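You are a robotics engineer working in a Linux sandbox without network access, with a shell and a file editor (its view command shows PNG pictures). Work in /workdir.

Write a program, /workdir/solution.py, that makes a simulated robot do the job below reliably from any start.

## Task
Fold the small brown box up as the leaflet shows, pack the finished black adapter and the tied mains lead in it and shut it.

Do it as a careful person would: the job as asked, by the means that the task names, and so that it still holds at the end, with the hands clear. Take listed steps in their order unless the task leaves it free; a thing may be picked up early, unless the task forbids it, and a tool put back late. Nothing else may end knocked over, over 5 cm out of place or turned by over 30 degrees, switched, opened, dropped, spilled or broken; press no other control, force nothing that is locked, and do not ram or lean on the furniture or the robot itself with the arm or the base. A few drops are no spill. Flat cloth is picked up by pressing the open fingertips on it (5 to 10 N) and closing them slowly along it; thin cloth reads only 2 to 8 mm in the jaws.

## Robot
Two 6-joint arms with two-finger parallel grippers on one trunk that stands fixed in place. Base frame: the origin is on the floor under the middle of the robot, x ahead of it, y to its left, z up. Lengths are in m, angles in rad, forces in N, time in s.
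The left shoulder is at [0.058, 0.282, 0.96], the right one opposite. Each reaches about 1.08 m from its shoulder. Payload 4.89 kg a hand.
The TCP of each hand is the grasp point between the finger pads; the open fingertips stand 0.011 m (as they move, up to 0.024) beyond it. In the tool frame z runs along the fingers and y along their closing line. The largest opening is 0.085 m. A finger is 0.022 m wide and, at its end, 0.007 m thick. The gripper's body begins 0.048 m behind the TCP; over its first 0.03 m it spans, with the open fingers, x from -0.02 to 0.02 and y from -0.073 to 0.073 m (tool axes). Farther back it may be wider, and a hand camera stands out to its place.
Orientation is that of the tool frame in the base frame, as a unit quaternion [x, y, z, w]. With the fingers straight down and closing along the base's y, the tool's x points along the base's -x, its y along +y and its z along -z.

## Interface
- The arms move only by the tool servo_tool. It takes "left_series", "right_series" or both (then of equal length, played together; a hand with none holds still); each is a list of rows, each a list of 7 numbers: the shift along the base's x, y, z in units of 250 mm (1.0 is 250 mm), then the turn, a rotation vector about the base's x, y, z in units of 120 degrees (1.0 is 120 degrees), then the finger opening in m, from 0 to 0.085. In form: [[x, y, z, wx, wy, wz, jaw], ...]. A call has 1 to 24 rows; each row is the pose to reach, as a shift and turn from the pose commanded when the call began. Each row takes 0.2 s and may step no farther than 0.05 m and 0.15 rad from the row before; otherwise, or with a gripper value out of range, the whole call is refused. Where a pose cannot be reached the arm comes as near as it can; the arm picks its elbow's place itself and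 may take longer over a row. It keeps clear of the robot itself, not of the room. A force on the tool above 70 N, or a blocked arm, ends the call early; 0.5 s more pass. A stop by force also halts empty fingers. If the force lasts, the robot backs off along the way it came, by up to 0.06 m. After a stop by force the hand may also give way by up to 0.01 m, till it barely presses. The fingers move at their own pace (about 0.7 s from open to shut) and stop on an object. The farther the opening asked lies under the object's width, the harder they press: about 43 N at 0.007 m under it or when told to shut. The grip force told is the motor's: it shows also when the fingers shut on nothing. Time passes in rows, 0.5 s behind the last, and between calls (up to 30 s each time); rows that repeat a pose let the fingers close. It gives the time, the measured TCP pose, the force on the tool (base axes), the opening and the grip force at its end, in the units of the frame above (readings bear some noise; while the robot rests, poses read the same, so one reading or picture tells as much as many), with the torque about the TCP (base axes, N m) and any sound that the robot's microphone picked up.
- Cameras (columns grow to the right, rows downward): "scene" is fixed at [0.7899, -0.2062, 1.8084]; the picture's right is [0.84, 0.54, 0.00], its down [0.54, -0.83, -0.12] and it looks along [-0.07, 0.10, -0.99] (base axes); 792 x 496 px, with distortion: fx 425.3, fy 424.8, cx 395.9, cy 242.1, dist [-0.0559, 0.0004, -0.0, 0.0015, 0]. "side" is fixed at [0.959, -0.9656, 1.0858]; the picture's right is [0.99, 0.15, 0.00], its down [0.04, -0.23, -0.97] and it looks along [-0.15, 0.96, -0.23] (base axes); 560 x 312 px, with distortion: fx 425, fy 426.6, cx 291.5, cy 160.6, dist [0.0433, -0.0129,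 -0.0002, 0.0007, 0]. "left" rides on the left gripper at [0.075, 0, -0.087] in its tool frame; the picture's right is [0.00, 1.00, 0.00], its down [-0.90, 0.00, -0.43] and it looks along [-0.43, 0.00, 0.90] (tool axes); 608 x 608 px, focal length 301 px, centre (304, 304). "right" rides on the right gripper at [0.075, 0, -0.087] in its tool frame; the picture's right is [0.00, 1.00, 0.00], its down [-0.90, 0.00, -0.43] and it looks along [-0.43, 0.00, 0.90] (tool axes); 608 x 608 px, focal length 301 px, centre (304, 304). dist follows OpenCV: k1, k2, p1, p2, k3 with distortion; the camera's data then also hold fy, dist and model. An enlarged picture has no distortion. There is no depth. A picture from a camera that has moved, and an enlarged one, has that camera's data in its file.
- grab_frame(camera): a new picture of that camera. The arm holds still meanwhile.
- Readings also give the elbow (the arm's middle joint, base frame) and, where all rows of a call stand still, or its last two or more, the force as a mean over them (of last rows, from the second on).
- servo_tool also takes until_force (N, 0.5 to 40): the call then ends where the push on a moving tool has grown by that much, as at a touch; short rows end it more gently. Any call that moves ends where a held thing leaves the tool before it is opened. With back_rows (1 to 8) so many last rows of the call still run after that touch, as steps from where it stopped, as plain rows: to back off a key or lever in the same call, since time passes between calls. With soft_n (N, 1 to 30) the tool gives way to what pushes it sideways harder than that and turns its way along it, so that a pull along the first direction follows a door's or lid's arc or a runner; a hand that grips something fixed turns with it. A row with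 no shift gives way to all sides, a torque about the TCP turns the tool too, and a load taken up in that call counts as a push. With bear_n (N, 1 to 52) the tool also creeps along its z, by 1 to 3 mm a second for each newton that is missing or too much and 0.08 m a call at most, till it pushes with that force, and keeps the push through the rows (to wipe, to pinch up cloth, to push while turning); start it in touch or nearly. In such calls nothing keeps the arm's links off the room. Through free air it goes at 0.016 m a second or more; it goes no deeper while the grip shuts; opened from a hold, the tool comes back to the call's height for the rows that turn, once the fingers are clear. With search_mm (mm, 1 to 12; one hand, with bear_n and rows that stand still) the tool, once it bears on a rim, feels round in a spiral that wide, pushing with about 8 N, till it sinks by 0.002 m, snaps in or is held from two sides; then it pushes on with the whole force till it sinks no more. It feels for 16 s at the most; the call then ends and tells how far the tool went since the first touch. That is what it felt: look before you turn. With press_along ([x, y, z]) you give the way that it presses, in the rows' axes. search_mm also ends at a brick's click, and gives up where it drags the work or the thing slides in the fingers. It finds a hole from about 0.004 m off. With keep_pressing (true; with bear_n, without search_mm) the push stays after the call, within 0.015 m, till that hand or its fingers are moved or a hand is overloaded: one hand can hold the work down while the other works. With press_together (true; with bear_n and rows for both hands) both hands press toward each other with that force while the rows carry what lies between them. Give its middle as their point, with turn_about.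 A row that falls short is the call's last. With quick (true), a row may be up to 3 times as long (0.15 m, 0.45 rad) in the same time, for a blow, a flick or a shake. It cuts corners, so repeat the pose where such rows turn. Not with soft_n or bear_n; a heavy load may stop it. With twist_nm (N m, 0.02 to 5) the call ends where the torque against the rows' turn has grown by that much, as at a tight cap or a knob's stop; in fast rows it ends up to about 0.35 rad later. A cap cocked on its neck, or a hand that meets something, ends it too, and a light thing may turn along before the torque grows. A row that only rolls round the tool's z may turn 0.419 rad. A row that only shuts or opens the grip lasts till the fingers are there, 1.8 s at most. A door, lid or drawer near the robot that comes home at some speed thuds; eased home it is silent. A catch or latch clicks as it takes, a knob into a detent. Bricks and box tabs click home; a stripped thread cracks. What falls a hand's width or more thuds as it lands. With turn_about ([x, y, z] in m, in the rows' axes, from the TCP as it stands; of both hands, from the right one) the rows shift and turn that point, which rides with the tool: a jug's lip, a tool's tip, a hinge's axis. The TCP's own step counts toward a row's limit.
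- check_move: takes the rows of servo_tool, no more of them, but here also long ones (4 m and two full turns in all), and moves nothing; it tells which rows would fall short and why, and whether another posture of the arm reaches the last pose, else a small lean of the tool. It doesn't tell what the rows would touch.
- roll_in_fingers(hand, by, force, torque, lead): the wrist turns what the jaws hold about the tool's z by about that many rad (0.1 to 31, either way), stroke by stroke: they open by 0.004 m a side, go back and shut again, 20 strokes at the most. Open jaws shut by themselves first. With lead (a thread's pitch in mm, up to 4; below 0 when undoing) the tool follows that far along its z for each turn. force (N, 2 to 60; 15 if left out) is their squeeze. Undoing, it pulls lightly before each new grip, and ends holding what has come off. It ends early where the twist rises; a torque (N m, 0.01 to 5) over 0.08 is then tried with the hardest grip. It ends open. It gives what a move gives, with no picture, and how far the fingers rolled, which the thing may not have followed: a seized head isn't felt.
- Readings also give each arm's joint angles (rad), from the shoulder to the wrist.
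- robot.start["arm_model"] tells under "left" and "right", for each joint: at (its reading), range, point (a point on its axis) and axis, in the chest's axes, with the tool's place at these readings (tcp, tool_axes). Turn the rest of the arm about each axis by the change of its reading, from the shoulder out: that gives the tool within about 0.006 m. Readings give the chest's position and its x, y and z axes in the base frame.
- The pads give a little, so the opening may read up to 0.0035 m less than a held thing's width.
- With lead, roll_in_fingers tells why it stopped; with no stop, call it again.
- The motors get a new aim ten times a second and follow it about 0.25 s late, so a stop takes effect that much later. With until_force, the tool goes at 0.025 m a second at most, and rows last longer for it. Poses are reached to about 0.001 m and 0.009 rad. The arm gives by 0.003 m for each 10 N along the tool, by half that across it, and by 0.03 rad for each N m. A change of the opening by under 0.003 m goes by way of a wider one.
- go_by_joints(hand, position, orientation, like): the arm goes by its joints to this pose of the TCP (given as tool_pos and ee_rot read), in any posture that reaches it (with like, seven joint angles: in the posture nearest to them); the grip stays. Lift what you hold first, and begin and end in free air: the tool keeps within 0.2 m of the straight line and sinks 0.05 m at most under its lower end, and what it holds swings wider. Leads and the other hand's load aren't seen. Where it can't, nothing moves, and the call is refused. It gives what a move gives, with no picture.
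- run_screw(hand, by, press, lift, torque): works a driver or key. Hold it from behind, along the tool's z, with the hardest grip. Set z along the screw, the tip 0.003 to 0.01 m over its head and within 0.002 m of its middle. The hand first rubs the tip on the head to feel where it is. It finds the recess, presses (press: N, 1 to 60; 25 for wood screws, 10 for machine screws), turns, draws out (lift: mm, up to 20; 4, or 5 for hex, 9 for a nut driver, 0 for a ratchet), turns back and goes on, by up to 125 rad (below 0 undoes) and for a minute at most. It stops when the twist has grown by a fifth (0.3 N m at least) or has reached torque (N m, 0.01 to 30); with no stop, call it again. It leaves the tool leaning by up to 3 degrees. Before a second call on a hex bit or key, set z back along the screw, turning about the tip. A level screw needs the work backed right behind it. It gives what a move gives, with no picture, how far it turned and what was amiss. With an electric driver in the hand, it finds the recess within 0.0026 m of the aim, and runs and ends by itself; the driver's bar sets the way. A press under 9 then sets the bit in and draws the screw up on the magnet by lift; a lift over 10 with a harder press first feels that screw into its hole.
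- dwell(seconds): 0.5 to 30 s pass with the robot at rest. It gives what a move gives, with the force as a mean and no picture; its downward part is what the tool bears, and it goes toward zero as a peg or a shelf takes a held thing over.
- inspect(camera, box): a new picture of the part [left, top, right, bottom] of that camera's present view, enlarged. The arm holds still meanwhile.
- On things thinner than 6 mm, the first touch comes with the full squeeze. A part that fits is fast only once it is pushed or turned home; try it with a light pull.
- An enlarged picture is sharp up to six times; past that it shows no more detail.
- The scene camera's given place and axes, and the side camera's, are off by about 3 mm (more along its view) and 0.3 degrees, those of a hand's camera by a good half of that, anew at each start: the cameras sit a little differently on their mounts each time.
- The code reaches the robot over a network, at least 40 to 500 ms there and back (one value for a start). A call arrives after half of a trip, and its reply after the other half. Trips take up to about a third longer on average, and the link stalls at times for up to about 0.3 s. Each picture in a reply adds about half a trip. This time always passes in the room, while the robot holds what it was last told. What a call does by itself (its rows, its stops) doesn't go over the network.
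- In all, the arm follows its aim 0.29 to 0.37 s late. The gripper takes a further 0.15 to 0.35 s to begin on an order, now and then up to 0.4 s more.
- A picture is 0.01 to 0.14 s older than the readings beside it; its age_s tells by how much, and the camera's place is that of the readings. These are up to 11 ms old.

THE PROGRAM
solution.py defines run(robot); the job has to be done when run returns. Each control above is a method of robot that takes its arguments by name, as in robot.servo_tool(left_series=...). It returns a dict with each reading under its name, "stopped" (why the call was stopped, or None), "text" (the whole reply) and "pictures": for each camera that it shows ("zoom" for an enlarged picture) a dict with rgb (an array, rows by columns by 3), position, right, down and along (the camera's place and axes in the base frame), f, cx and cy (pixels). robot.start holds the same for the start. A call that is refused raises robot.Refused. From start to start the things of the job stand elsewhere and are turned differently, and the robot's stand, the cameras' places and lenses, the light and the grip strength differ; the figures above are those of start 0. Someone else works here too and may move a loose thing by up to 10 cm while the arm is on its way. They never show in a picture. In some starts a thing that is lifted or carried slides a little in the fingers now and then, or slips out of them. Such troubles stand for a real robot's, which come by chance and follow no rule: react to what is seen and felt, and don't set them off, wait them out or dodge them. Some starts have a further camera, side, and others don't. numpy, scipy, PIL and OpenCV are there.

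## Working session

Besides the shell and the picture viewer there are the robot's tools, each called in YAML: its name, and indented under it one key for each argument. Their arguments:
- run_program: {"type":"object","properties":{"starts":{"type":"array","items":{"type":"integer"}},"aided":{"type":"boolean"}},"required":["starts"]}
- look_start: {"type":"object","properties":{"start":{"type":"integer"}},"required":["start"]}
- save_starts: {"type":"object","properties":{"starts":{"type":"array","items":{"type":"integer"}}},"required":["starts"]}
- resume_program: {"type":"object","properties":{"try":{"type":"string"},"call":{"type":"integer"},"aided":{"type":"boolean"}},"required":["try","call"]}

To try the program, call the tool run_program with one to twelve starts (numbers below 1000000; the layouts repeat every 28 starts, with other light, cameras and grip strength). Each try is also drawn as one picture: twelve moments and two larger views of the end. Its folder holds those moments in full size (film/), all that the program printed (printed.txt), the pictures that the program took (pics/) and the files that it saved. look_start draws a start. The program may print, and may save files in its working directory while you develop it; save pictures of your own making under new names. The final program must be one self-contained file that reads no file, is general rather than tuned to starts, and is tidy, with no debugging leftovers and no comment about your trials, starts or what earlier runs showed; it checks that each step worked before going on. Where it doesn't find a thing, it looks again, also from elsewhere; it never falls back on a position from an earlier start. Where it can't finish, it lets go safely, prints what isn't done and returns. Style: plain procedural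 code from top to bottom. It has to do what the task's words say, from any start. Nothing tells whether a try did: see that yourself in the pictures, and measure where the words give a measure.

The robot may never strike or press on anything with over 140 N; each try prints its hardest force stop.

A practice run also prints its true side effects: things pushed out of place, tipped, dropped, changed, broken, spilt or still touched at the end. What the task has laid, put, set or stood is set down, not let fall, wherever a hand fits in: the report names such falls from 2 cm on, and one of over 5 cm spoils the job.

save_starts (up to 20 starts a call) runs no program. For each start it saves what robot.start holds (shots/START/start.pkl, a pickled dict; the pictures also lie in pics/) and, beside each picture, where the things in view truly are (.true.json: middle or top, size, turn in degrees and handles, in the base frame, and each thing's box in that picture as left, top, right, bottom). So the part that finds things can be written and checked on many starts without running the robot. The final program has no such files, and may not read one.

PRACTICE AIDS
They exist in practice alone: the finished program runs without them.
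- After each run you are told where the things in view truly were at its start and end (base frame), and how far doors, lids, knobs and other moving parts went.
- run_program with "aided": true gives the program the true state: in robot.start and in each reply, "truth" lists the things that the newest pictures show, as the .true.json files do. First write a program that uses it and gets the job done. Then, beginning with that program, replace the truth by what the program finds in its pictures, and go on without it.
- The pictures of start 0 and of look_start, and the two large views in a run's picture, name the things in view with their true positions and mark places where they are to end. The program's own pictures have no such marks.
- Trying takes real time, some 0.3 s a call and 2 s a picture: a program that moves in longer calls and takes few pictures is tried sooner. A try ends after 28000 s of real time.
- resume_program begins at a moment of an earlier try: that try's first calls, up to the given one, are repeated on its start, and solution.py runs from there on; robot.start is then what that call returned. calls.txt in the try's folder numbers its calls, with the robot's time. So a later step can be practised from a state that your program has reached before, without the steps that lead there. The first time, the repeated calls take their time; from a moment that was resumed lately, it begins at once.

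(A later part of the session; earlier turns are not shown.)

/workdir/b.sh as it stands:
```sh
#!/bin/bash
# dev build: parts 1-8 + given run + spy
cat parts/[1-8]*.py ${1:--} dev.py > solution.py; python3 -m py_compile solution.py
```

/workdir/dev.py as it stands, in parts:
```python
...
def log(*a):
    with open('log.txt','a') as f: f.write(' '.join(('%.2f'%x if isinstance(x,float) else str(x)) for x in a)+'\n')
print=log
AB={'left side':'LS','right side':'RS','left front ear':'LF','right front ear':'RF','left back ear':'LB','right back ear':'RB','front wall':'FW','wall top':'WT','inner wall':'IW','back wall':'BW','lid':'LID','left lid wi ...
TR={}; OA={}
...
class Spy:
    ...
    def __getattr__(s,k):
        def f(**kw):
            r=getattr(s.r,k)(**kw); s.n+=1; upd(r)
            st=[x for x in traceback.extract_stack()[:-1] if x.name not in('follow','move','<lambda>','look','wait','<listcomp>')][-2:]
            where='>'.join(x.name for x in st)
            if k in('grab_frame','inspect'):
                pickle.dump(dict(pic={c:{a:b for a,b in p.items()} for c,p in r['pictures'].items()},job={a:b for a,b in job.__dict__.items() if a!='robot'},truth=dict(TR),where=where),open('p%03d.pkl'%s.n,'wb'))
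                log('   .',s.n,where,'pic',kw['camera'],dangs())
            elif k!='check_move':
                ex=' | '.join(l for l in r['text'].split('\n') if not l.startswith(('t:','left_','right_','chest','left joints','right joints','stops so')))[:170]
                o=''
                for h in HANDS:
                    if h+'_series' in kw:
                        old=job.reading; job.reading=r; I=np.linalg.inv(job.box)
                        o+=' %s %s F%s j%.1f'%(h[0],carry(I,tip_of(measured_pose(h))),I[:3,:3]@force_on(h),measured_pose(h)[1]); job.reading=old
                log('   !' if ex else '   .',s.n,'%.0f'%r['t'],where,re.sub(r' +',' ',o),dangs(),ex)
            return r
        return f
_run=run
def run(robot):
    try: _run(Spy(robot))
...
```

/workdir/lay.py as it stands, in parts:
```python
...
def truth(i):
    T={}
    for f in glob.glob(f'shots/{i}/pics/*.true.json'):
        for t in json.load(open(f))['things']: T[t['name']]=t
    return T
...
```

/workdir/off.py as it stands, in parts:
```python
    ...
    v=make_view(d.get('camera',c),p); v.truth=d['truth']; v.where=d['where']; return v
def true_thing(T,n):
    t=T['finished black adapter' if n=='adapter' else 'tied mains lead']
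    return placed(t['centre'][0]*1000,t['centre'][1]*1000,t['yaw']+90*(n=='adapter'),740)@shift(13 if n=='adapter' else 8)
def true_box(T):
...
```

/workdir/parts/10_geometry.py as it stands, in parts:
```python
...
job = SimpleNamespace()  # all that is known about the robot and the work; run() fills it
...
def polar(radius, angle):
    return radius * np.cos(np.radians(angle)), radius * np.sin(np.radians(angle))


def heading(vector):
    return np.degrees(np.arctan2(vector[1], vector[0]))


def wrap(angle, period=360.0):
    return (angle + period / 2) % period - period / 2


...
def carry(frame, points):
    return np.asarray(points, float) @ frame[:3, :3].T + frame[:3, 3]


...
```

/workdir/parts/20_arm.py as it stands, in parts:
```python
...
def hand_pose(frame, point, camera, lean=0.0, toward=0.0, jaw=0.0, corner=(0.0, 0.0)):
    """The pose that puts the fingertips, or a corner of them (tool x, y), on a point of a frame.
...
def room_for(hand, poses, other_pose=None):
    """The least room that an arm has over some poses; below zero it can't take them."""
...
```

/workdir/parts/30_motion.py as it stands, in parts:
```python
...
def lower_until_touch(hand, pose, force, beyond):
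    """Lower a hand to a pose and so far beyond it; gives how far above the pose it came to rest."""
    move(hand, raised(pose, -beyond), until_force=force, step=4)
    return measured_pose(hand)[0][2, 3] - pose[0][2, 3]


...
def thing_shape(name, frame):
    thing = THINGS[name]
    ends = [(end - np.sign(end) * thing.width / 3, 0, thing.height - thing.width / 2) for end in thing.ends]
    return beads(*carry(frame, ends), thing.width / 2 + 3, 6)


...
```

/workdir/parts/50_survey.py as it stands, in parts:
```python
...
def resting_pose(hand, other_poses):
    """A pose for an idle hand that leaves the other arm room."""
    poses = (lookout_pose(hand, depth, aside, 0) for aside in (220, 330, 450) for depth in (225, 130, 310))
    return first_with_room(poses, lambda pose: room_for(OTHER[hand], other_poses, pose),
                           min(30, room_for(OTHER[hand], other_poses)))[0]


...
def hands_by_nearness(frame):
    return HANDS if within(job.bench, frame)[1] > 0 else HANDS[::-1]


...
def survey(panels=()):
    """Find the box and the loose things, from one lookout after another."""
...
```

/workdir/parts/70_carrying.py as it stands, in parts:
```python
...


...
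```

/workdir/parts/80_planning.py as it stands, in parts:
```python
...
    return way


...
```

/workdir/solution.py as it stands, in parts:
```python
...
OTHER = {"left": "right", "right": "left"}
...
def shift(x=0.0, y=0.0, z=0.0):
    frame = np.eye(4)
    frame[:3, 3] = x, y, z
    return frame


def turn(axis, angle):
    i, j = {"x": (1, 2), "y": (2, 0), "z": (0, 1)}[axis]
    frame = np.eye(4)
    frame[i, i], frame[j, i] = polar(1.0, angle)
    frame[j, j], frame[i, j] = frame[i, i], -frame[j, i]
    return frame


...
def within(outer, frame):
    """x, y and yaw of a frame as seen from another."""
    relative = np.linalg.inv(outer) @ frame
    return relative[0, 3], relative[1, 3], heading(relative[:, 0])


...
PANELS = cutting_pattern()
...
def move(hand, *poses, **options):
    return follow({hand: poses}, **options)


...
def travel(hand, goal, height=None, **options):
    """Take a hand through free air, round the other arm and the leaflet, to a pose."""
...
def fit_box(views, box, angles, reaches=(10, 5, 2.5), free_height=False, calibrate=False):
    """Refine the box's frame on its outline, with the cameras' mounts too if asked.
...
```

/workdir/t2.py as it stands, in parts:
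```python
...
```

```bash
    if lower_until_touch(hand, way.poses[0], 6, 0) > 5:
        raise Setback("a finger came down on the ear")
    move(hand, fork(0, 40, outward=8), fork(0, 20, outward=4), fork(0), rest=1)
    move(hand, *[fork(angle) for angle in np.linspace(0, 150, 22)[1:]])
    wait(SETTING_TIME)
    move(hand, *[fork(angle) for angle in np.linspace(150, 96, 10)[1:]], fork(96, lean=-2), rest=1)
    move(hand, fork(96, 24, lean=-2), rest=2)
    move(hand, raised(job.aim[hand], 60))


def roll_pose(box, camera, y, z, lean, jaw):
    """Open fingers that lean to the front, with the lower pad's tip at y and z."""
    return hand_pose(box, (0, y, z), camera, lean, -90, jaw, corner=(0, polar(jaw / 2, camera)[0]))


def ways_to_roll_front_wall(box):
    for camera in (job.near, job.near + 180):
        roll = partial(roll_pose, box, camera)
        poses = scoop_poses(box @ PANELS["inner wall"][1], 0, reach_of("inner wall"))
        poses += [edge_pose(box @ PANELS["front wall"][1], 0, 20, 116, 40),
                  roll(-180, 36, 60, 50), roll(-120, 36, 60, 50), roll(-63, 9, 0, 27), roll(-63, 75, 0, 20)]
        yield way_to(FRONT, poses, hold_pose(box, BACK, 45), roll=roll)


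def roll_front_wall(way):
    """Raise the front wall, roll its inner half over the ears, and press its tabs into the floor."""
    hand, roll = way.hand, way.roll
    arc = partial(edge_pose, job.box @ PANELS["front wall"][1] @ shift(0.8), 0)
    job.clicked = False
    take_places(way)
    scoop(hand, job.box @ PANELS["inner wall"][1], 0, reach_of("inner wall"))
    move(hand, *[arc(angle, radius, 40) for angle, radius
                 in ((28, 88), (35, 84), (42, 75), (52, 62), (62, 50), (75, 46), (90, 46))])
    wait(5)
    move(hand, arc(60, 46, 40), arc(20, 115, 40), roll(-180, 36, 60, 50))
    move(hand, roll(-120, 36, 60, 50), roll(-85, 44, 60, 50), roll(-63, 48, 60, 50), step=15)
    move(hand, *[roll(-63, z, lean, jaw) for z, lean, jaw in
                 ((47, 40, 50), (44, 25, 48), (38, 12, 44), (28, 0, 36), (22, 0, 32), (15, 0, 29), (9, 0, 26))],
         step=4, rest=1)
    move(hand, *[roll(-63 + (spread - jaw) / 2, 9.5, 0, jaw) for jaw, spread
                 in ((18, 22), (12, 19), (6, 15), (0, 11), (0, 7), (0, 6))], rest=3)
    move(hand, *[roll(-62.8, z, 0, 6) for z in (10, 10, 10, 8, 6, 4)])
    move(hand, *[roll(-69.8, 6, 0, 20)] * 3, roll(-69.8, 75, 0, 20))
    move(hand, roll(-60, 75, 0, 0), rest=2)
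    move(hand, roll(-60, 52, 0, 0), step=3, rest=2)
    move(hand, roll(-60, 80, 0, 0))
    if not job.clicked:
        raise Setback("the tabs did not click into the floor")


def lid_pose(box, angle, radius, lean=40.0):
    """Closed fingers behind the back wall and the lid, on an arc about the back wall's foot."""
    return edge_pose(box @ PANELS["back wall"][1] @ shift(0.8), 0, angle, radius, lean)


def ways_to_raise_back_wall(box):
    poses = scoop_poses(box @ PANELS["flap"][1], 0, reach_of("flap"))
    poses += [lid_pose(box, 12, 195, 35), lid_pose(box, 100, 197, 30), lid_pose(box, 28, 240)]
    yield way_to(BACK, poses, hold_in_tray(box))


def raise_back_wall(way):
    """Lift the lid's far end on a circle, so that the back wall comes up against the ears."""
    arc = partial(lid_pose, job.box)
    take_places(way)
    scoop(way.hand, job.box @ PANELS["flap"][1], 0, reach_of("flap"))
    move(way.hand, arc(12, 194, 35), arc(20, 195), arc(28, 196), arc(36, 197), arc(45, 197),
         *[arc(angle, 197, 30) for angle in (55, 65, 75, 85, 92, 98, 104)])
    move(way.hand, *[arc(angle, 197) for angle in (90, 75, 60, 45, 35, 28)], arc(28, 240))


def ways_to_lay_lid_back(box):
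    for camera in (job.near, job.near + 180):
        poses = [hand_pose(box @ shift(y=62.2) @ turn("x", angle) @ shift(y=90) @ turn("x", -angle),
                           (0, 0, 1), camera, 10, 90) for angle in (60, 45, 30, 20, 10, 5, 0)]
        yield way_to(BACK, poses, hold_in_tray(box))


def lay_lid_back(way):
    """Lay the lid on the bench again, where its wings and its flap can be creased."""
    take_places(way)
    move(way.hand, *way.poses, step=12)
    wait(SETTING_TIME)
    move(way.hand, *way.poses[::-2])


def flap_pose(box, camera, angle, jaw, up_the_flap=25):
    """The fingers astride the raised flap, with the back wall and the lid lifted by an angle."""
    out, high = polar(up_the_flap, 73)
    return hand_pose(box @ shift(0, 62.2, CARD / 2) @ turn("x", angle), (0, 173.2 + out, high), camera, 17, 90, jaw)


def closing_pose(box, angle):
    """Closed fingers on the outside of the lid, which is bent over the upright back wall by an angle."""
    return hand_pose(box, carry(shift(0, 62.2, 56.75) @ turn("x", angle), (0, 0.75, 76)), 90, 35, 90,
                     corner=(-HALF_FINGER, 0))


def lifting_poses(box):
    """From under the half-raised lid till the back wall stands upright."""
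    arc = [lid_pose(box, angle, radius) for angle, radius
           in ((15, 156), (25, 156), (35, 156), (45, 156), (55, 156), (65, 150), (75, 142), (83, 136))]
    return arc + [closing_pose(box, 0)]


def ways_to_stand_lid_up(box):
    for camera in (job.near, job.near + 180):
        flap = partial(flap_pose, box, camera)
        poses = [flap(3, 40, 70), flap(3, 40), flap(50, 25), lid_pose(box, 33, 272, 20),
                 lid_pose(box, 8, 209), lid_pose(box, 15, 240), closing_pose(box, 0)]
        yield way_to(BACK, poses, hold_in_tray(box), flap=flap)


def stand_lid_up(way):
    """Lift the lid by its flap till the fingers fit under it, and then push it upright."""
    hand, flap, arc = way.hand, way.flap, partial(lid_pose, job.box)
    take_places(way)
    move(hand, flap(3, 40, 70), flap(3, 40), step=20)
    move(hand, flap(3, 2.5), rest=3)
    move(hand, *[flap(angle, 2.5) for angle in range(8, 51, 7)], rest=5)
    move(hand, *[flap(50, 25)] * 3, flap(50, 25, 65))
    move(hand, arc(33, 272, 20), arc(8, 209), arc(6, 183), arc(7, 156), *lifting_poses(job.box))
    move(hand, *lifting_poses(job.box)[::-1], arc(15, 240))


def guide_pose(box, y, z):
    """Closed fingers ahead of the front wall, with their upper tip edge at y and z."""
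    return hand_pose(box, (0, y, z), -90, 35, -90, corner=(-HALF_FINGER, 0))


def ways_to_shut(box):
    poses = [lid_pose(box, 15, 240), lid_pose(box, 15, 156), closing_pose(box, 70)]
    yield way_to(BACK, poses, guide_pose(box, -52, 75))


def shut_lid(way):
    """Bend the lid over while the other hand steers its flap in behind the front wall."""
    closer, guider = way.hand, OTHER[way.hand]
    lid, guide = partial(closing_pose, job.box), partial(guide_pose, job.box)
    travel({closer: way.poses[0], guider: guide(-80, 45)})
    follow({closer: way.poses[:2], guider: [guide(-80, 45), guide(-64, 45)]}, step=25)
    move(closer, *lifting_poses(job.box), *[lid(angle) for angle in range(6, 63, 8)])
    move(guider, guide(-85, 55), guide(-85, 72), guide(-78, 90), guide(-66, 87), guide(-57, 80), guide(-49.5, 77.5))
    follow({closer: [lid(64), lid(66), lid(68), lid(70)],
            guider: [guide(-50.5, 76), guide(-51.5, 75), guide(-52.5, 74), guide(-54, 74),
                     guide(-70, 74), guide(-110, 90)]})
    move(closer, lid(76), lid(82), step=4)
    wait(3)
    move(closer, raised(lid(82), 12), raised(lid(82), 50))


E
cat > parts/70_carrying.py <<'E'
# ---------------------------------------------------------------- carrying the adapter and the lead

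def ways_to_carry(name, places):
    """The ways to take a thing from where it lies to one of some places."""
    for place, hand, camera in product(places, hands_by_nearness(job.things[name]), (0, 180)):
        grip, put = grip_pose(name, job.things[name], camera), grip_pose(name, place, camera)
        yield SimpleNamespace(hand=hand, poses=[hover_pose(grip), with_jaw(grip, grip[1] + 25), put, hover_pose(put)],
                              hold=None, grip=grip, put=put)


def pick_up(name, places):
    """Grip a thing so that it can be put at one of some places; gives the way chosen."""
    for _ in range(4):
        way = choose(ways_to_carry(name, places))
        hand, hover = way.hand, way.poses[0]
        travel({hand: hover, OTHER[hand]: resting_pose(OTHER[hand], way.poses)})
        if not look_closely(name, hand, job.things[name]):
            raise Setback(f"the {name} is no longer where it was")
        way = choose(ways_to_carry(name, places))
        if (way.hand == hand and np.linalg.norm((way.grip[0] - hover[0])[:2, 3]) < 20
                and np.linalg.norm(turn_between(way.grip[0], hover[0])) < 20):
            break
    else:
        raise Setback(f"the {name} keeps changing its place")
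    grip = way.poses[1]
    move(hand, with_jaw(hover_pose(grip), grip[1]), raised(grip, 50))
    if lower_until_touch(hand, grip, 6, 0) > 6:
        raise Setback(f"the fingers met something on their way down to the {name}")
    move(hand, with_jaw(grip, 0), rest=4)
    if abs(measured_pose(hand)[1] - THINGS[name].grip_width) > 8:
        raise Setback(f"the fingers did not close on the {name}")
    job.load = name
    return way


def set_down(hand, put):
    """Carry the load over a pose, lower it till it stands, and open; tells whether it got down there."""
    travel({hand: with_jaw(put, 0)})
    if lower_until_touch(hand, with_jaw(put, 0), 4, 4) > 14:
        return False
    job.load = None
    set_jaw(hand, put[1] + 7)
    move(hand, (job.aim[hand][0] @ shift(z=-75), job.aim[hand][1]), step=20)
    return True


def take_to(name, places):
    """Move a thing to one of some places; if it meets something there, put it back."""
    way = pick_up(name, places)
    if not set_down(way.hand, way.put):
        set_down(way.hand, way.grip)
        raise Setback(f"the {name} met something on its way down")
    job.things[name] = way.put[0] @ np.linalg.inv(way.grip[0]) @ job.things[name]
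    return way


def places_in_box(name, box):
    """The adapter goes in the middle and is then slid forward; the lead is leant in behind it."""
    lane = shift(0, 4, CARD) if name == "adapter" else shift(0, 37, CARD + 2) @ turn("x", -14)
    return [box @ lane @ turn("z", yaw) @ shift(-sum(THINGS[name].ends) / 2) for yaw in (0, 180)]


def ways_to_pack(name, box):
    return ways_to_carry(name, places_in_box(name, box))


def lies_in_box(name):
    """Whether a thing lies inside, clear of where the wings and the flap come down."""
    thing = THINGS[name]
    outline = lifted(rectangle(*thing.ends, -thing.grip_width / 2, thing.grip_width / 2), 0)
    x, y, _ = carry(np.linalg.inv(job.box) @ job.things[name], outline).T
    return abs(x).max() < 81 and y.min() > -52 and y.max() < 64


def pack(name, _way):
    way = take_to(name, places_in_box(name, job.box))
    hand = way.hand
    if name == "adapter":
        x, _, camera = within(job.box, way.put[0])
        move(hand, hand_pose(job.box, (x, 48, 85), camera), rest=3)
        if lower_until_touch(hand, hand_pose(job.box, (x, 48, 24), camera), 5, 0) < 6:
            move(hand, hand_pose(job.box, (x, 22, 24), camera), step=5)
        move(hand, raised(job.aim[hand], 70))
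    hover = hover_pose(hand_pose(job.box, (*within(job.box, way.put[0])[:2], 10), within(job.box, way.put[0])[2]))
    move(hand, hover, rest=4)
    if look_closely(name, hand, job.things[name]) and lies_in_box(name):
        job.packed.add(name)


E
cat > parts/80_planning.py <<'E'
# ---------------------------------------------------------------- making room for a step

ENOUGH_ROOM, GOOD_ROOM = 3.0, 12.0


def room_of(way):
    """The least room that both arms have in a way; fingers that work on the bench must be over it."""
    rooms = [room_for(way.hand, way.poses, way.hold)]
    if way.hold:
        rooms.append(room_for(OTHER[way.hand], [way.hold, raised(way.hold, 85)]))
        (start, _, _), (held, _, _) = carry(np.linalg.inv(job.bench), [tip_of(way.poses[0]), tip_of(way.hold)])
        rooms += [start + 14, held - 40]
    return min(rooms)


def choose(ways):
    way, room = first_with_room(ways, room_of, 25)
    if room < -5:
        raise Setback("the arms have no room for it")
    return way


def has_room(step, box, wanted):
    return any(room_of(way) >= wanted for way in step.ways(box))


def pinch_pose(box, side, camera, jaw):
    """The fingers astride the middle of a raised side wall."""
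    wall = box @ PANELS[side][1] @ turn("y", 90 - job.angles[side])
    return hand_pose(wall, (0, 0, 32), camera, jaw=jaw)


def slide_path(goal):
    """The box's frames on its way to a goal, drawn back from the leaflet where it would swing too near."""
    middle = shift(y=BLANK_MIDDLE)
    wanted = min(room_at_back(box_shape(job.box)), 10)
    path = []
    for share in np.linspace(0, 1, 9):
        box = between(job.box @ middle, goal @ middle, share) @ np.linalg.inv(middle)
        path.append(shift(*job.leaflet[:3, 0] * min(room_at_back(box_shape(box)) - wanted, 0)) @ box)
    return path


def ways_to_slide(path):
    sides = [side for side in ("left side", "right side") if job.angles.get(side, 0) > 70]
    for side, hand, camera in product(sides, HANDS, (90, 270)):
        yield SimpleNamespace(hand=hand, poses=[pinch_pose(box, side, camera, 0) for box in path], hold=None)


def best_place(steps):
    """The place on the bench at which the most of the coming steps can be done, or None."""
    spots = sorted(product((160, 170, 185, 200, 220), range(-150, 181, 30), range(-36, 37, 12)),
                   key=lambda spot: np.linalg.norm(np.subtract(spot, (170, 0, 0)) * (2, 1, 4)))
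    best, most = None, 0
    for wanted, (x, y, yaw) in product((GOOD_ROOM, ENOUGH_ROOM + 3), spots):
        if most == len(steps) or (best is not None and wanted < GOOD_ROOM):
            break
        box = job.bench @ placed(x, y, yaw + job.near + 180) @ shift(y=-BLANK_MIDDLE)
        if room_at_back(box_shape(box)) < 15 or not has_room(steps[most], box, wanted):
            continue
        count = next((number for number, step in enumerate(steps) if not has_room(step, box, wanted)), len(steps))
        if count > most and any(room_of(way) > ENOUGH_ROOM for way in ways_to_slide(slide_path(box)[::4])):
            best, most = box, count
    return best


def slide_box(path):
    """Pinch a side wall and slide the box along a path."""
    way = choose(ways_to_slide(path))
    hand, start = way.hand, with_jaw(way.poses[0], 26)
    travel({hand: start, OTHER[hand]: resting_pose(OTHER[hand], way.poses)})
    if lower_until_touch(hand, start, 5, 0) > 5:
        raise Setback("a finger came down on the side wall")
    set_jaw(hand, 0)
    move(hand, *way.poses, step=15)
    set_jaw(hand, 26)
    move(hand, raised(job.aim[hand], 60))
    job.box = path[-1]


def space_for(steps, box):
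    """What the box and the hands take up near the bench during some steps, as spheres."""
    spheres = [box_shape(box), lifted(carry(box, [(0, 0, 0), (0, 177, 0)]), 40)]
    for step in steps:
        way = first_with_room(step.ways(box), room_of, 25)[0]
        if way.hold:
            spheres += [arm_shape(way.hand, pose)[0] for pose in way.poses] + [arm_shape(OTHER[way.hand], way.hold)[0]]
    spheres = np.vstack(spheres)
    return spheres[spheres[:, 2] - spheres[:, 3] < job.bench[2, 3] + 80]


def parking_places(name, needed, needed_later):
    """Free places for a thing on the bench: those that stay free first, and then the nearest."""
    others = [thing_shape(other, frame) for other, frame in job.things.items() if other != name]
    taken, places = np.vstack([needed, *others]), []
    for x, y, yaw in product(range(60, 361, 25), range(-400, 401, 25), range(0, 360, 45)):
        place = job.bench @ placed(x, y, yaw)
        shape = thing_shape(name, place)
        depths, asides, _ = carry(np.linalg.inv(job.bench), shape[:, :3]).T
        if min(gap_between(shape, taken), room_at_back(shape) - 10, depths.min() - 15,
               BENCH_LENGTH / 2 - 10 - abs(asides).max()) > 25:
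            *offset, twist = within(job.things[name], place)
            cramped = max(25 - gap_between(shape, needed_later), 0)
            places.append((30 * cramped + np.hypot(*offset) + abs(twist), place))
    return [place for _, place in sorted(places, key=lambda pair: pair[0])]


def clear_space(needed, needed_later):
    """Put the loose things aside that lie in a space; tells whether any did."""
    in_the_way = [name for name in THINGS if name not in job.packed
                  and gap_between(thing_shape(name, job.things[name]), needed) < 10]
    for name in in_the_way:
        take_to(name, parking_places(name, needed, needed_later))
    return bool(in_the_way)


def make_room(steps):
    """Move the box if the arms can't do the next step where it is, and clear the space for that step."""
    if not has_room(steps[0], job.box, ENOUGH_ROOM) and any(ways_to_slide([job.box])):
        goal = best_place(steps)
        if goal is not None:
            swept = np.vstack([box_shape(box) for box in slide_path(goal)])
            if clear_space(swept, space_for(steps, goal)):
                survey()
            slide_box(slide_path(goal))
            survey()
    if steps[0].folds and clear_space(space_for(steps[:1], job.box), space_for(steps, job.box)):
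        survey()


# ---------------------------------------------------------------- the job

TRIES = 4


def new_step(title, ways, action, folds=None, packs=None):
    """A step; folds gives for some panels the angle expected afterward, and the least and most allowed."""
    return SimpleNamespace(title=title, ways=ways, action=action, folds=folds or {}, packs=packs)


def list_steps():
    steps = [new_step(f"fold up the {side} side", partial(ways_to_fold, f"{side} side"),
                      partial(fold_up, f"{side} side", 163),
                      {f"{side} side": (96, 84, 115), f"{side} front ear": (-30, -70, 30),
                       f"{side} back ear": (-30, -70, 30)}) for side in HANDS]
    steps += [new_step(f"turn in the {side} {name} ear", partial(ways_to_turn_ear, -LEFTWARD[side], end), turn_ear,
                       {f"{side} side": (92, 80, 115), f"{side} {name} ear": (90, 70, 120)})
              for name, end in (("front", FRONT), ("back", BACK)) for side in HANDS]
    steps += [new_step("roll the front wall over the ears", ways_to_roll_front_wall, roll_front_wall,
                       {"front wall": (90, 80, 100), "wall top": (90, 0, 180), "inner wall": (90, 0, 180)}),
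              new_step("raise the back wall", ways_to_raise_back_wall, raise_back_wall,
                       {"back wall": (33, 15, 70), "lid": (5, -20, 40), "flap": (15, -20, 70)}),
              new_step("lay the lid back", ways_to_lay_lid_back, lay_lid_back,
                       {"back wall": (3, -10, 12), "lid": (2, -15, 20)})]
    steps += [new_step(f"fold up the {panel}", partial(ways_to_fold, panel), partial(fold_up, panel, farthest),
                       {panel: (rest, rest - 10, rest + 20)})
              for panel, farthest, rest in (("left wing", 155, 93), ("right wing", 155, 93), ("flap", 125, 73))]
    steps += [new_step("stand the lid up", ways_to_stand_lid_up, stand_lid_up, {"back wall": (35, 18, 70)})]
    steps += [new_step(f"pack the {name}", partial(ways_to_pack, name), partial(pack, name), packs=name)
              for name in THINGS]
    steps += [new_step("shut the lid", ways_to_shut, shut_lid,
                       {"back wall": (90, 80, 100), "lid": (92, 84, 105), "flap": (95, 0, 180)})]
    return steps


def let_go():
    """Set down what is still held, open the fingers, and draw both hands back from the work."""
    for hand in HANDS:
        if job.load and job.aim[hand][1] == 0 and measured_pose(hand)[1] > 10:
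            lower_until_touch(hand, raised(job.aim[hand], job.bench[2, 3] - tip_of(job.aim[hand])[2]), 4, 0)
    job.load = None
    for hand in HANDS:
        if tip_of(job.aim[hand])[2] < job.bench[2, 3] + 220:
            width = measured_pose(hand)[1]
            if width > 0.8:
                set_jaw(hand, min(width + 12, 85))
            move(hand, (job.aim[hand][0] @ shift(z=-70), job.aim[hand][1]), step=15)


def carry_out(steps):
    """Do the first of the steps that are left, look whether it worked, and try again if it didn't."""
    step = steps[0]
    for _ in range(TRIES):
        try:
            make_room(steps)
            step.action(choose(step.ways(job.box)))
        except Setback as trouble:
            print(f"Trouble as I tried to {step.title}: {trouble}")
            let_go()
            survey(step.folds)
            continue
        job.angles.update({panel: expected for panel, (expected, _, _) in step.folds.items()})
        survey(step.folds)
        folds_hold = all(least <= job.angles[panel] <= most for panel, (_, least, most) in step.folds.items())
        if folds_hold and (step.packs is None or step.packs in job.packed):
            return
    raise Setback(f"could not {step.title}")


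def begin(robot):
    """Learn where the robot, the bench and the work are."""
    start = robot.start
    job.robot, job.reading, job.clicked, job.load = robot, start, False, None
    job.angles, job.things, job.packed = {}, {}, set()
    job.mount_error = {camera: np.eye(4) for camera in ("scene", *HANDS)}
    job.shoulder = {hand: np.add(start["arm_model"][hand]["point"][0], start["chest position"]) * 1000
                    for hand in HANDS}
    job.aim = {hand: measured_pose(hand) for hand in HANDS}
    find_workplace()
    lid_at_left = abs(within(job.bench, job.box)[2]) < 90
    job.hand_at = dict(zip((BACK, FRONT), HANDS if lid_at_left else HANDS[::-1]))
    job.near = 180 if lid_at_left else 0  # the heading toward the robot in the box frame
    feel_bench_height()
    calibrate_hand_cameras()
    survey()


E
cat > parts/90_run.py <<'E'
def run(robot):
    steps = list_steps()
    try:
        begin(robot)
        steps[:2] = sorted(steps[:2], key=lambda step: -max(map(room_of, step.ways(job.box))))
        while steps:
            carry_out(steps)
            steps.pop(0)
        print("The box is folded, packed and shut.")
    except (Setback, robot.Refused) as trouble:
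        print(f"Stopped: {trouble}. Not done: {', '.join(step.title for step in steps)}.")
E
sed -i 's/box,q=fit_box(vs,box,{},free_height=True,calibrate=True)/q,box,_=fit_box(vs,box,{},free_height=True,calibrate=True)/' t1.py
cat > t2.py <<'E'
from off import *
B=pickle.load(open('v/bench.pkl','rb'))
def prep(i):
    job.__dict__.update(B[i]); job.packed=set(); job.load=None; job.angles={}
    l=abs(within(job.bench,job.box)[2])<90; job.hand_at=dict(zip((BACK,FRONT),HANDS if l else HANDS[::-1])); job.near=180*l
if __name__=='__main__':
  for i in map(int,sys.argv[1:]):
    prep(i); t=time.time(); steps=list_steps(); r=[max(map(room_of,s.ways(job.box))) for s in steps[:2]]
    if r[1]>r[0]: steps[:2]=steps[1::-1]
    f=lambda b:'(%d %d %d)'%within(job.bench,b)
    o=[str(i),'%d/%d'%tuple(r),f(job.box@shift(y=52))]
    def take_to(name,places):
        w=choose(ways_to_carry(name,places)); job.things[name]=w.put[0]@np.linalg.inv(w.grip[0])@job.things[name]; o.append(name[0].upper()+f(job.things[name]))
    def slide_box(path): choose(ways_to_slide(path)); job.box=path[-1]; o.append('BOX'+f(job.box@shift(y=52)))
    import off; off.take_to=take_to; off.slide_box=slide_box; off.survey=lambda *a:0
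    try:
      while steps:
        make_room(steps); w,r=first_with_room(steps[0].ways(job.box),room_of,25); o.append('%s%d'%(w.hand[0],min(r,25)) if r<12 else w.hand[0])
        job.angles.update({p:e[0] for p,e in steps.pop(0).folds.items()})
    except Setback as e: o.append('FAIL '+str(e))
    print(*o,'%.0fs'%(time.time()-t),flush=True)
E
export OMP_NUM_THREADS=1; (python3 t2.py $(seq 0 13) > v/a.txt 2>&1 & python3 t2.py $(seq 14 27) > v/b.txt 2>&1; wait); cat v/a.txt v/b.txt
```

```text
0 12/35 (175 0 -158) r r r r r r l3 BOX(160 179 180) r r l r r r r-94 l r 9s
1 19/22 (154 92 6) l r r r l l BOX(169 89 0) r L(259 400 0) l l l l l l r-6 l l 8s
2 61/-29 (147 95 37) r BOX(160 30 -12) l r r l l r l l l l l l r-44 l l 9s
3 61/30 (184 -33 26) A(184 -374 -90) r r r r r r BOX(169 0 -12) r l l l r l L(184 375 44) l r l l 1s
4 9/61 (127 38 14) r r9 r r l l A(209 -324 -135) BOX(170 0 -12) r l l l l l l r l l 1s
5 59/18 (207 101 0) L(110 374 -135) r l r BOX(159 30 -12) r l l A(84 -399 180) r l l l l l l r l l 3s
6 -58/61 (141 25 0) r L(84 400 180) BOX(199 120 0) l r r l l r l l l l l l r l l 3s
7 61/61 (155 45 37) r r r r l l A(85 -325 -45) BOX(170 0 0) r l l l l l l r l l 1s
8 37/26 (157 -11 31) r r r r BOX(160 90 -12) l r r l l l l l l r l l 1s
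9 61/-11 (134 12 -171) l BOX(169 0 180) l l l r r l r r r r r r r-37 l r 9s
10 2/25 (129 29 11) l BOX(160 29 -12) l r r l l A(85 -400 180) r L(310 325 -135) l l l l l l r l l 3s
11 0/47 (170 31 2) r L(284 375 0) BOX(170 90 0) l r r l l r l l l l l l r l l 2s
12 61/7 (245 91 -17) r l7 r l l l r l l L(109 325 45) l BOX(170 0 0) l l l r l l 1s
13 -13/57 (147 17 -6) r L(109 325 -135) BOX(170 60 -12) l r r l r A(110 -375 180) r l l l l l l r l l 2s
14 3/49 (150 0 -2) r l3 r r l l r l l l l l l r l l 1s
15 16/46 (163 39 -10) L(134 350 44) l l r r l l r l l l l l l r-54 l l 7s
16 61/5 (211 90 -16) L(209 400 0) r l5 r r l l r l l l BOX(170 30 0) l l L(259 350 0) l r-16 l l 10s
17 19/50 (167 -11 -2) r l r r l l A(260 -349 135) r l l l l l l r l l 1s
18 -15/61 (175 69 -24) r L(359 399 0) BOX(200 150 0) l r r l l r l l l l l l r l l 3s
19 -10/60 (123 14 7) r BOX(160 29 0) l r r l l r L(234 374 45) l l l l l l r l l 1s
20 61/-15 (213 -15 -4) r BOX(160 30 0) r r r l l A(84 -349 -45) r l l l l l l r l l 1s
21 30/12 (176 -13 0) r r r r l l BOX(169 0 -12) A(185 -349 -90) r l l l l l l r l l 1s
22 61/23 (178 -25 29) r r r r r r BOX(169 0 -12) r l l l r l l r-22 l l 9s
23 58/-9 (177 31 14) r BOX(170 30 -12) l r r l l r l l l l l l r-60 l l 9s
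24 61/-23 (213 15 -2) r L(135 325 -135) BOX(160 30 -12) l r r l l r l l l l l l r-26 l l 9s
25 61/-14 (229 -7 -1) r BOX(169 0 -12) r r r l l r l l l l l l r l l 1s
26 61/61 (190 -23 -147) l r l l r r l A(84 -349 -90) BOX(160 0 180) r r r r r r r l r 1s
27 61/-10 (230 14 -3) r BOX(170 0 -12) l r l l l r l l l l l l r-77 l l 9s
```

```bash
cd /workdir && python3 - <<'E'
from t2 import *
for i in range(28):
    prep(i)
    for n,h in(('adapter','right'),('lead','left')):
        F=true_thing(truth(i),n); d=carry(np.linalg.inv(F),job.shoulder[h]); a=heading(d)
        r=lambda l,t,c,p=(0,0,14):room_for(h,[hand_pose(F,p,c,l,t,58)])
        v=max(r(0,0,c) for c in(0,180))
        if v<20:
            t=0 if abs(a)<90 else 180; e=abs(polar(63,a)[0])+abs(polar(29,a)[1])+15
            print(i,n,'%d ang %d'%(np.hypot(*d[:2]),wrap(a,180)),'vert %d'%v,'pitch',[int(r(l,t,t+180)) for l in(15,30,45)],'direct',[int(r(l,a,t+180)) for l in(10,20,30)],'hook',[int(r(l,a,a+180,(*polar(-e,a),15))) for l in(35,50)])
E
```

```text
0 adapter 999 ang -68 vert -83 pitch [-59, -41, -29] direct [-37, 2, 36] hook [-14, -6]
1 adapter 910 ang -59 vert 6 pitch [40, 67, 86] direct [52, 81, 92] hook [-1, -4]
2 adapter 949 ang 30 vert -32 pitch [24, 43, 35] direct [12, 41, 41] hook [-2, -6]
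9 adapter 941 ang 61 vert -24 pitch [6, 28, 39] direct [20, 61, 95] hook [-1, -5]
15 adapter 959 ang -74 vert -42 pitch [-25, -13, -7] direct [2, 43, 77] hook [-2, -5]
16 adapter 920 ang -51 vert -3 pitch [38, 72, 95] direct [41, 82, 116] hook [-1, -5]
22 adapter 926 ang -75 vert -9 pitch [5, 15, 19] direct [35, 76, 110] hook [-1, -4]
23 adapter 964 ang -85 vert -48 pitch [-44, -46, -52] direct [-2, 38, 72] hook [-2, -5]
24 adapter 930 ang -65 vert -13 pitch [13, 34, 47] direct [31, 72, 106] hook [-1, -5]
27 adapter 982 ang -54 vert -66 pitch [-27, 3, 24] direct [-20, 20, 54] hook [-7, -6]
```

```bash
cd /workdir && python3 - <<'E'
s=open('parts/70_carrying.py').read()
s=s.replace('''def pick_up(name, places):
    """Grip a thing so that it can be put at one of some places; gives the way chosen."""
    for _ in range(4):
''','''def draw_within_reach(name):
    """Where an upright hand can't reach a thing, rake it nearer with leaning fingers."""
    frame = job.things[name]
    room = max(map(room_of, ways_to_carry(name, [frame])))
    if room > 5:
        return
    hand = hands_by_nearness(frame)[0]
    line = shift(*frame[:3, 3]) @ turn("z", heading(job.shoulder[hand] - frame[:3, 3]))
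    shape = thing_shape(name, np.linalg.inv(line) @ frame)
    behind = (shape[:, 0] - shape[:, 3]).min()
    rakes = ([hand_pose(line, (x, 0, 17), camera, lean, jaw=25) for x in (behind - 45, behind + 25 - room)]
             for lean in (25, 35, 45, 52) for camera in (165, 195))
    rake = choose(SimpleNamespace(hand=hand, poses=poses, hold=None) for poses in rakes).poses
    travel({hand: rake[0], OTHER[hand]: resting_pose(OTHER[hand], rake)})
    if lower_until_touch(hand, rake[0], 5, 0) < 8:
        move(hand, rake[1], step=12)
    move(hand, (shift(*-20 * line[:3, 0]) @ job.aim[hand][0], 25))
    survey()


def pick_up(name, places):
    """Grip a thing so that it can be put at one of some places; gives the way chosen."""
    for _ in range(4):
        draw_within_reach(name)
''')
open('parts/70_carrying.py','w').write(s)
s=open('parts/80_planning.py').read().replace("start + 14","start + 8"); open('parts/80_planning.py','w').write(s)
o=open('off.py').read()
d=open('dev.py').read()
d=d.replace("print=log\n","def print(*a): log('P',*a)\n").replace("if h+'_series' in kw:","if h+'_series' in kw and hasattr(job,'box'):")
d=d.replace("('follow','move','<lambda>','look','wait','<listcomp>')][-2:]","('follow','move','<lambda>','look','wait','<listcomp>','carry_out','run')][-2:]")
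d=d.replace("                o=''\n","                o=''\n                if 'as much as was asked' in ex and 'heard' not in r['text'] and 'leant' not in r['text']: ex=''; o='TOUCH'\n")
d=d.replace("_run=run\n",o[o.index('def true_thing'):]+'''
def short(p): return AB.get(p.replace('wing','lid wing').replace('flap','lid flap'),p)
_lb=locate_box
def locate_box(views,panels=()):
    ok=_lb(views,panels)
    if 'small brown box' in TR:
        e=np.array(within(true_box(TR),job.box)); true={a:TR[n]['now'] for n,a in AB.items() if n in TR}
        log('S','' if ok else 'NOTSEEN','%.2f'%fit_box(views,job.box,job.angles)[0],re.sub(' +',' ',str(e)),*['%s=%.0f(%.0f)'%(short(p),true.get(short(p),-999),job.angles.get(p,0)) for p in list(PANELS)[1:] if p in panels or abs(true.get(short(p),0)-job.angles.get(p,0))>9])
    else: log('S','' if ok else 'NOTSEEN',*['%s(%.0f)'%(short(p),job.angles.get(p,0)) for p in panels])
    return ok
def wrapped(n,tag):
    g=globals()[n]
    def f(*a):
        r=g(*a); log(*tag(r,*a)); return r
    globals()[n]=f
def terr(n): return np.array(within(true_thing(TR,n),job.things[n])).round() if TR and n in job.things else ''
wrapped('look_closely',lambda r,n,*a:('C',n,r,terr(n)))
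wrapped('slide_box',lambda r,p:('B slid to',np.array(within(job.bench,job.box@shift(y=52))).round()))
wrapped('take_to',lambda r,n,p:('T',n,r.hand,np.array(within(job.box,job.things[n])).round()))
wrapped('carry_out',lambda r,s:('D %.0f'%job.reading['t'],s[0].title))
_run=run
''')
open('dev.py','w').write(d)
E
cat > sm.sh <<'E'
#!/bin/bash
# summary of runs NNN
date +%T
for d in /workdir/runs/$1*; do echo "== $(basename $d)"; grep -v '^   \.' $d/log.txt | grep -v 'turn_ear.*left the tool' | cut -c1-${2:-210} | awk '{ if ($1=="D"||$1=="P") print $0; else printf "%s | ", $0 } END {print ""}'; done
E
chmod +x sm.sh; ./b.sh parts/90_run.py; python3 -m pyflakes solution.py 2>&1 | head
```

```text
python3.13: No module named pyflakes
```

run_program:
  starts: [17,8,23]
  aided: true

```text
start 17: the program ran to its end; ended at 341 s after 126 calls; force stops 0; side effects: none; picture: runs/027_start17/film.png
truly, at the start (base frame, m): small brown box middle [0.616, -0.041, 0.741], turned -2.0 degrees; finished black adapter middle [0.643, -0.332, 0.764], turned 49.0 degrees; small brown box inside top [0.616, -0.04, 0.742], turned -2.0 degrees; tied mains lead middle [0.774, 0.282, 0.754], turned 47.0 degrees; small brown box lid flap middle [0.627, 0.218, 0.741], turned to -0.0 degrees (shut 90.0, open 0.0); small brown box inner wall middle [0.61, -0.191, 0.741], turned to -0.0 degrees (shut 90.0, open 0.0); small brown box lid middle [0.624, 0.135, 0.741], turned to -0.0 degrees (shut 90.0, open 0.0); small brown box wall top middle [0.611, -0.162, 0.741], turned to -0.0 degrees (shut 90.0, open 0.0); small brown box left lid wing middle [0.521, 0.143, 0.741], turned to 0.0 degrees (shut 90.0, open 0.0); small brown box front wall middle [0.612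, -0.131, 0.741], turned to -0.0 degrees (shut 90.0, open 0.0); small brown box right lid wing middle [0.727, 0.134, 0.741], turned to 0.0 degrees (shut 90.0, open 0.0); small brown box right front ear middle [0.726, -0.135, 0.741], turned to -0.0 degrees (shut 90.0, open 0.0); small brown box left front ear middle [0.499, -0.125, 0.741], turned to -0.0 degrees (shut 90.0, open 0.0); small brown box back wall middle [0.62, 0.049, 0.741], turned to -0.0 degrees (shut 90.0, open 0.0); small brown box left back ear middle [0.506, 0.053, 0.741], turned to 0.0 degrees (shut 90.0, open 0.0); small brown box right back ear middle [0.734, 0.043, 0.741], turned to 0.0 degrees (shut 90.0, open 0.0)
truly, at the end (base frame, m): small brown box middle [0.619, -0.042, 0.741], turned -3.0 degrees; finished black adapter middle [0.643, -0.332, 0.764], turned 49.0 degrees; small brown box inside top [0.619, -0.041, 0.742], turned -3.0 degrees; tied mains lead middle [0.774, 0.282, 0.754], turned 47.0 degrees; small brown box right front ear middle [0.672, -0.105, 0.768], turned to 88.7 degrees (shut 90.0, open 0.0); small brown box lid flap middle [0.633, 0.217, 0.741], turned to 0.0 degrees (shut 90.0, open 0.0); small brown box left front ear middle [0.553, -0.098, 0.774], turned to 89.7 degrees (shut 90.0, open 0.0); small brown box inner wall middle [0.611, -0.192, 0.741], turned to -0.0 degrees (shut 90.0, open 0.0); small brown box right side middle [0.704, -0.047, 0.769], turned to 91.4 degrees (shut 90.0, open 0.0); small brown box wall top middle [0.612, -0.163, 0.741], turned to -0.0 degrees (shut 90.0, open 0.0); leaflet middle [0.899, -0.057, 0.883], turned -85.0 degrees; small brown box front wall middle [0.614, -0.132, 0.741], turned to 0.2 degrees (shut 90.0, open 0.0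); small brown box lid middle [0.629, 0.134, 0.741], turned to -0.0 degrees (shut 90.0, open 0.0); small brown box right lid wing middle [0.732, 0.132, 0.741], turned to 0.0 degrees (shut 90.0, open 0.0); small brown box right back ear middle [0.726, 0.035, 0.769], turned to -36.7 degrees (shut 90.0, open 0.0); small brown box left side middle [0.527, -0.037, 0.769], turned to 78.3 degrees (shut 90.0, open 0.0)
truly, parts that move: small brown box lid flap turns from 90 (shut) to 0 (open) degrees: -0 at the start, -0 to -0 on the way, 0 at the end; small brown box inner wall turns from 90 (shut) to 0 (open) degrees: -0 at the start, -0 to -0 on the way, -0 at the end; small brown box lid turns from 90 (shut) to 0 (open) degrees: -0 at the start, -0.1 to -0 on the way, -0 at the end; small brown box wall top turns from 90 (shut) to 0 (open) degrees: -0 at the start, -0 to -0 on the way, -0 at the end; small brown box left lid wing turns from 90 (shut) to 0 (open) degrees: 0 at the start, 0 to 0 on the way, 0 at the end; small brown box front wall turns from 90 (shut) to 0 (open) degrees: -0 at the start, -0 to 0.2 on the way, 0.2 at the end; small brown box right lid wing turns from 90 (shut) to 0 (open) degrees: 0 at the start, 0 to 0 on the way, 0 at the end; small brown box right front ear turns from 90 (shut) to 0 (open) degrees: -0 at the start, -67 to 149.2 on the way, 88.7 at the end

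start 8: the program ran to its end; ended at 515 s after 207 calls; force stops 1, the hardest at 70 N; side effects: none; picture: runs/027_start8/film.png
truly, at the start (base frame, m): small brown box middle [0.439, -0.484, 0.741], turned 32.0 degrees; finished black adapter middle [0.532, -0.769, 0.764], turned -90.0 degrees; small brown box inside top [0.438, -0.483, 0.742], turned 32.0 degrees; tied mains lead middle [0.372, -0.047, 0.754], turned 168.0 degrees; small brown box right lid wing middle [0.432, -0.276, 0.741], turned to 0.0 degrees (shut 90.0, open 0.0); white adapter cover middle [0.38, -1.012, 0.749], turned 3.0 degrees; small brown box lid flap middle [0.302, -0.264, 0.741], turned to -0.0 degrees (shut 90.0, open 0.0); white adapter cover middle [0.474, -1.018, 0.749], turned -2.0 degrees; small brown box right back ear middle [0.488, -0.348, 0.741], turned to 0.0 degrees (shut 90.0, open 0.0); small brown box lid middle [0.346, -0.334, 0.741], turned to -0.0 degrees (shut 90.0, open 0.0); white adapter cover middle [0.568, -1.01, 0.749], turned 1.0 degrees; line lamp switch rocker middle [0.785, -0.25, 1.193], turned to 7.0 degrees (shut -7.0, open 7.0); small brown box back wall middle [0.391, -0.407, 0.741], turned to -0.0 degrees (shut 90.0, open 0.0); small brown box left front ear middle [0.389, -0.619, 0.741], turned to -0.0 degrees (shut 90.0, open 0.0); white coiled lead middle [0.331, -1.176, 0.745], turned -175.0 degrees; small brown box right side middle [0.536, -0.424, 0.741], turned to -0.0 degrees (shut 90.0, open 0.0)
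truly, at the end (base frame, m): small brown box middle [0.407, -0.391, 0.741], turned -12.0 degrees; finished black adapter middle [0.532, -0.769, 0.764], turned -90.0 degrees; small brown box inside top [0.408, -0.39, 0.742], turned -12.0 degrees; tied mains lead middle [0.372, -0.047, 0.754], turned 168.0 degrees; line lamp switch rocker middle [0.785, -0.25, 1.193], turned to 7.0 degrees (shut -7.0, open 7.0); small brown box right back ear middle [0.474, -0.344, 0.768], turned to 89.4 degrees (shut 90.0, open 0.0); small brown box lid middle [0.443, -0.218, 0.741], turned to -0.1 degrees (shut 90.0, open 0.0); small brown box right lid wing middle [0.545, -0.236, 0.741], turned to 0.1 degrees (shut 90.0, open 0.0); small brown box lid flap middle [0.46, -0.137, 0.741], turned to 0.0 degrees (shut 90.0, open 0.0); small brown box inner wall middle [0.382, -0.512, 0.771], turned to 82.1 degrees (shut 90.0, open 0.0); small brown box left back ear middle [0.364, -0.32, 0.769], turned to 89.1 degrees (shut 90.0, open 0.0); small brown box back wall middle [0.426, -0.303, 0.741], turned to 0.1 degrees (shut 90.0, open 0.0); small brown box right front ear middle [0.45, -0.461, 0.768], turned to 89.2 degrees (shut 90.0, open 0.0); small brown box left lid wing middle [0.343, -0.194, 0.741], turned to 0.1 degrees (shut 90.0, open 0.0); small brown box right side middle [0.491, -0.408, 0.769], turned to 91.4 degrees (shut 90.0, open 0.0); leaflet middle [0.686, -0.441, 0.883], turned -90.0 degrees
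truly, parts that move: small brown box right lid wing turns from 90 (shut) to 0 (open) degrees: 0 at the start, 0 to 0.1 on the way, 0.1 at the end; small brown box lid flap turns from 90 (shut) to 0 (open) degrees: -0 at the start, -0 to 0.1 on the way, 0 at the end; small brown box right back ear turns from 90 (shut) to 0 (open) degrees: 0 at the start, -66.1 to 150.3 on the way, 89.4 at the end; small brown box lid turns from 90 (shut) to 0 (open) degrees: -0 at the start, -0.1 to 0.7 on the way, -0.1 at the end; line lamp switch rocker turns from -7 (shut) to 7 (open) degrees: 7 at the start, 7 to 7 on the way, 7 at the end; small brown box back wall turns from 90 (shut) to 0 (open) degrees: -0 at the start, -0.7 to 0.5 on the way, 0.1 at the end; small brown box left front ear turns from 90 (shut) to 0 (open) degrees: -0 at the start, -74.8 to 150.1 on the way, 88.8 at the end; small brown box right side turns from 90 (shut) to 0 (open) degrees: -0 at the start, -0 to 159.5 on the way, 91.4 at the end

start 23: the program ran to its end; ended at 335 s after 134 calls; force stops 0; side effects: none; picture: runs/027_start23/film.png
truly, at the start (base frame, m): small brown box middle [0.734, -0.043, 0.741], turned 60.0 degrees; finished black adapter middle [1.004, -0.217, 0.764], turned -173.0 degrees; small brown box inside top [0.733, -0.042, 0.742], turned 60.0 degrees; tied mains lead middle [0.45, 0.175, 0.754], turned -81.0 degrees; small brown box lid flap middle [0.509, 0.086, 0.741], turned to -0.0 degrees (shut 90.0, open 0.0); small brown box right lid wing middle [0.629, 0.137, 0.741], turned to 0.0 degrees (shut 90.0, open 0.0); small brown box lid middle [0.581, 0.045, 0.741], turned to -0.0 degrees (shut 90.0, open 0.0); small brown box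 right back ear middle [0.713, 0.1, 0.741], turned to 0.0 degrees (shut 90.0, open 0.0); small brown box back wall middle [0.656, 0.002, 0.741], turned to -0.0 degrees (shut 90.0, open 0.0); small brown box left lid wing middle [0.526, -0.043, 0.741], turned to 0.0 degrees (shut 90.0, open 0.0); small brown box left back ear middle [0.6, -0.097, 0.741], turned to 0.0 degrees (shut 90.0, open 0.0); small brown box left side middle [0.677, -0.142, 0.741], turned to -0.0 degrees (shut 90.0, open 0.0); small brown box left front ear middle [0.754, -0.186, 0.741], turned to -0.0 degrees (shut 90.0, open 0.0); small brown box right side middle [0.791, 0.056, 0.741], turned to -0.0 degrees (shut 90.0, open 0.0); line lamp switch rocker middle [0.838, 0.343, 1.193], turned to 7.0 degrees (shut -7.0, open 7.0); leaflet middle [0.947, 0.123, 0.883], turned -45.0 degrees
truly, at the end (base frame, m): small brown box middle [0.703, -0.007, 0.741], turned 48.0 degrees; finished black adapter middle [1.004, -0.217, 0.764], turned -173.0 degrees; small brown box inside top [0.702, -0.006, 0.742], turned 48.0 degrees; tied mains lead middle [0.434, 0.148, 0.754], turned -90.0 degrees; line lamp switch rocker middle [0.838, 0.343, 1.193], turned to 7.0 degrees (shut -7.0, open 7.0); small brown box right back ear middle [0.714, 0.128, 0.767], turned to -40.2 degrees (shut 90.0, open 0.0); small brown box lid middle [0.572, 0.111, 0.741], turned to 0.0 degrees (shut 90.0, open 0.0); small brown box left front ear middle [0.71, -0.089, 0.768], turned to 89.0 degrees (shut 90.0, open 0.0); small brown box right lid wing middle [0.639, 0.191, 0.741], turned to 0.0 degrees (shut 90.0, open 0.0); small brown box inner wall middle [0.815, -0.107, 0.741], turned to -0.0 degrees (shut 90.0,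 open 0.0); small brown box lid flap middle [0.511, 0.167, 0.741], turned to -0.0 degrees (shut 90.0, open 0.0); small brown box wall top middle [0.793, -0.087, 0.741], turned to 0.0 degrees (shut 90.0, open 0.0); small brown box right front ear middle [0.795, -0.008, 0.771], turned to 72.3 degrees (shut 90.0, open 0.0); small brown box back wall middle [0.636, 0.054, 0.741], turned to -0.0 degrees (shut 90.0, open 0.0); small brown box left back ear middle [0.572, -0.028, 0.769], turned to -38.3 degrees (shut 90.0, open 0.0); small brown box front wall middle [0.77, -0.067, 0.741], turned to 0.0 degrees (shut 90.0, open 0.0)
truly, parts that move: small brown box lid flap turns from 90 (shut) to 0 (open) degrees: -0 at the start, -0 to -0 on the way, -0 at the end; small brown box right lid wing turns from 90 (shut) to 0 (open) degrees: 0 at the start, 0 to 0.1 on the way, 0 at the end; small brown box lid turns from 90 (shut) to 0 (open) degrees: -0 at the start, -0.1 to -0 on the way, 0 at the end; small brown box right back ear turns from 90 (shut) to 0 (open) degrees: 0 at the start, -72.7 to 0.2 on the way, -40.2 at the end; small brown box back wall turns from 90 (shut) to 0 (open) degrees: -0 at the start, -0.1 to 0.2 on the way, -0 at the end; small brown box left lid wing turns from 90 (shut) to 0 (open) degrees: 0 at the start, 0 to 0.1 on the way, 0.1 at the end; small brown box left back ear turns from 90 (shut) to 0 (open) degrees: 0 at the start, -69.3 to 0.1 on the way, -38.3 at the end; small brown box left side turns from 90 (shut) to 0 (open) degrees: -0 at the start, -0 to 160.5 on the way, 91.4 at the end
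```

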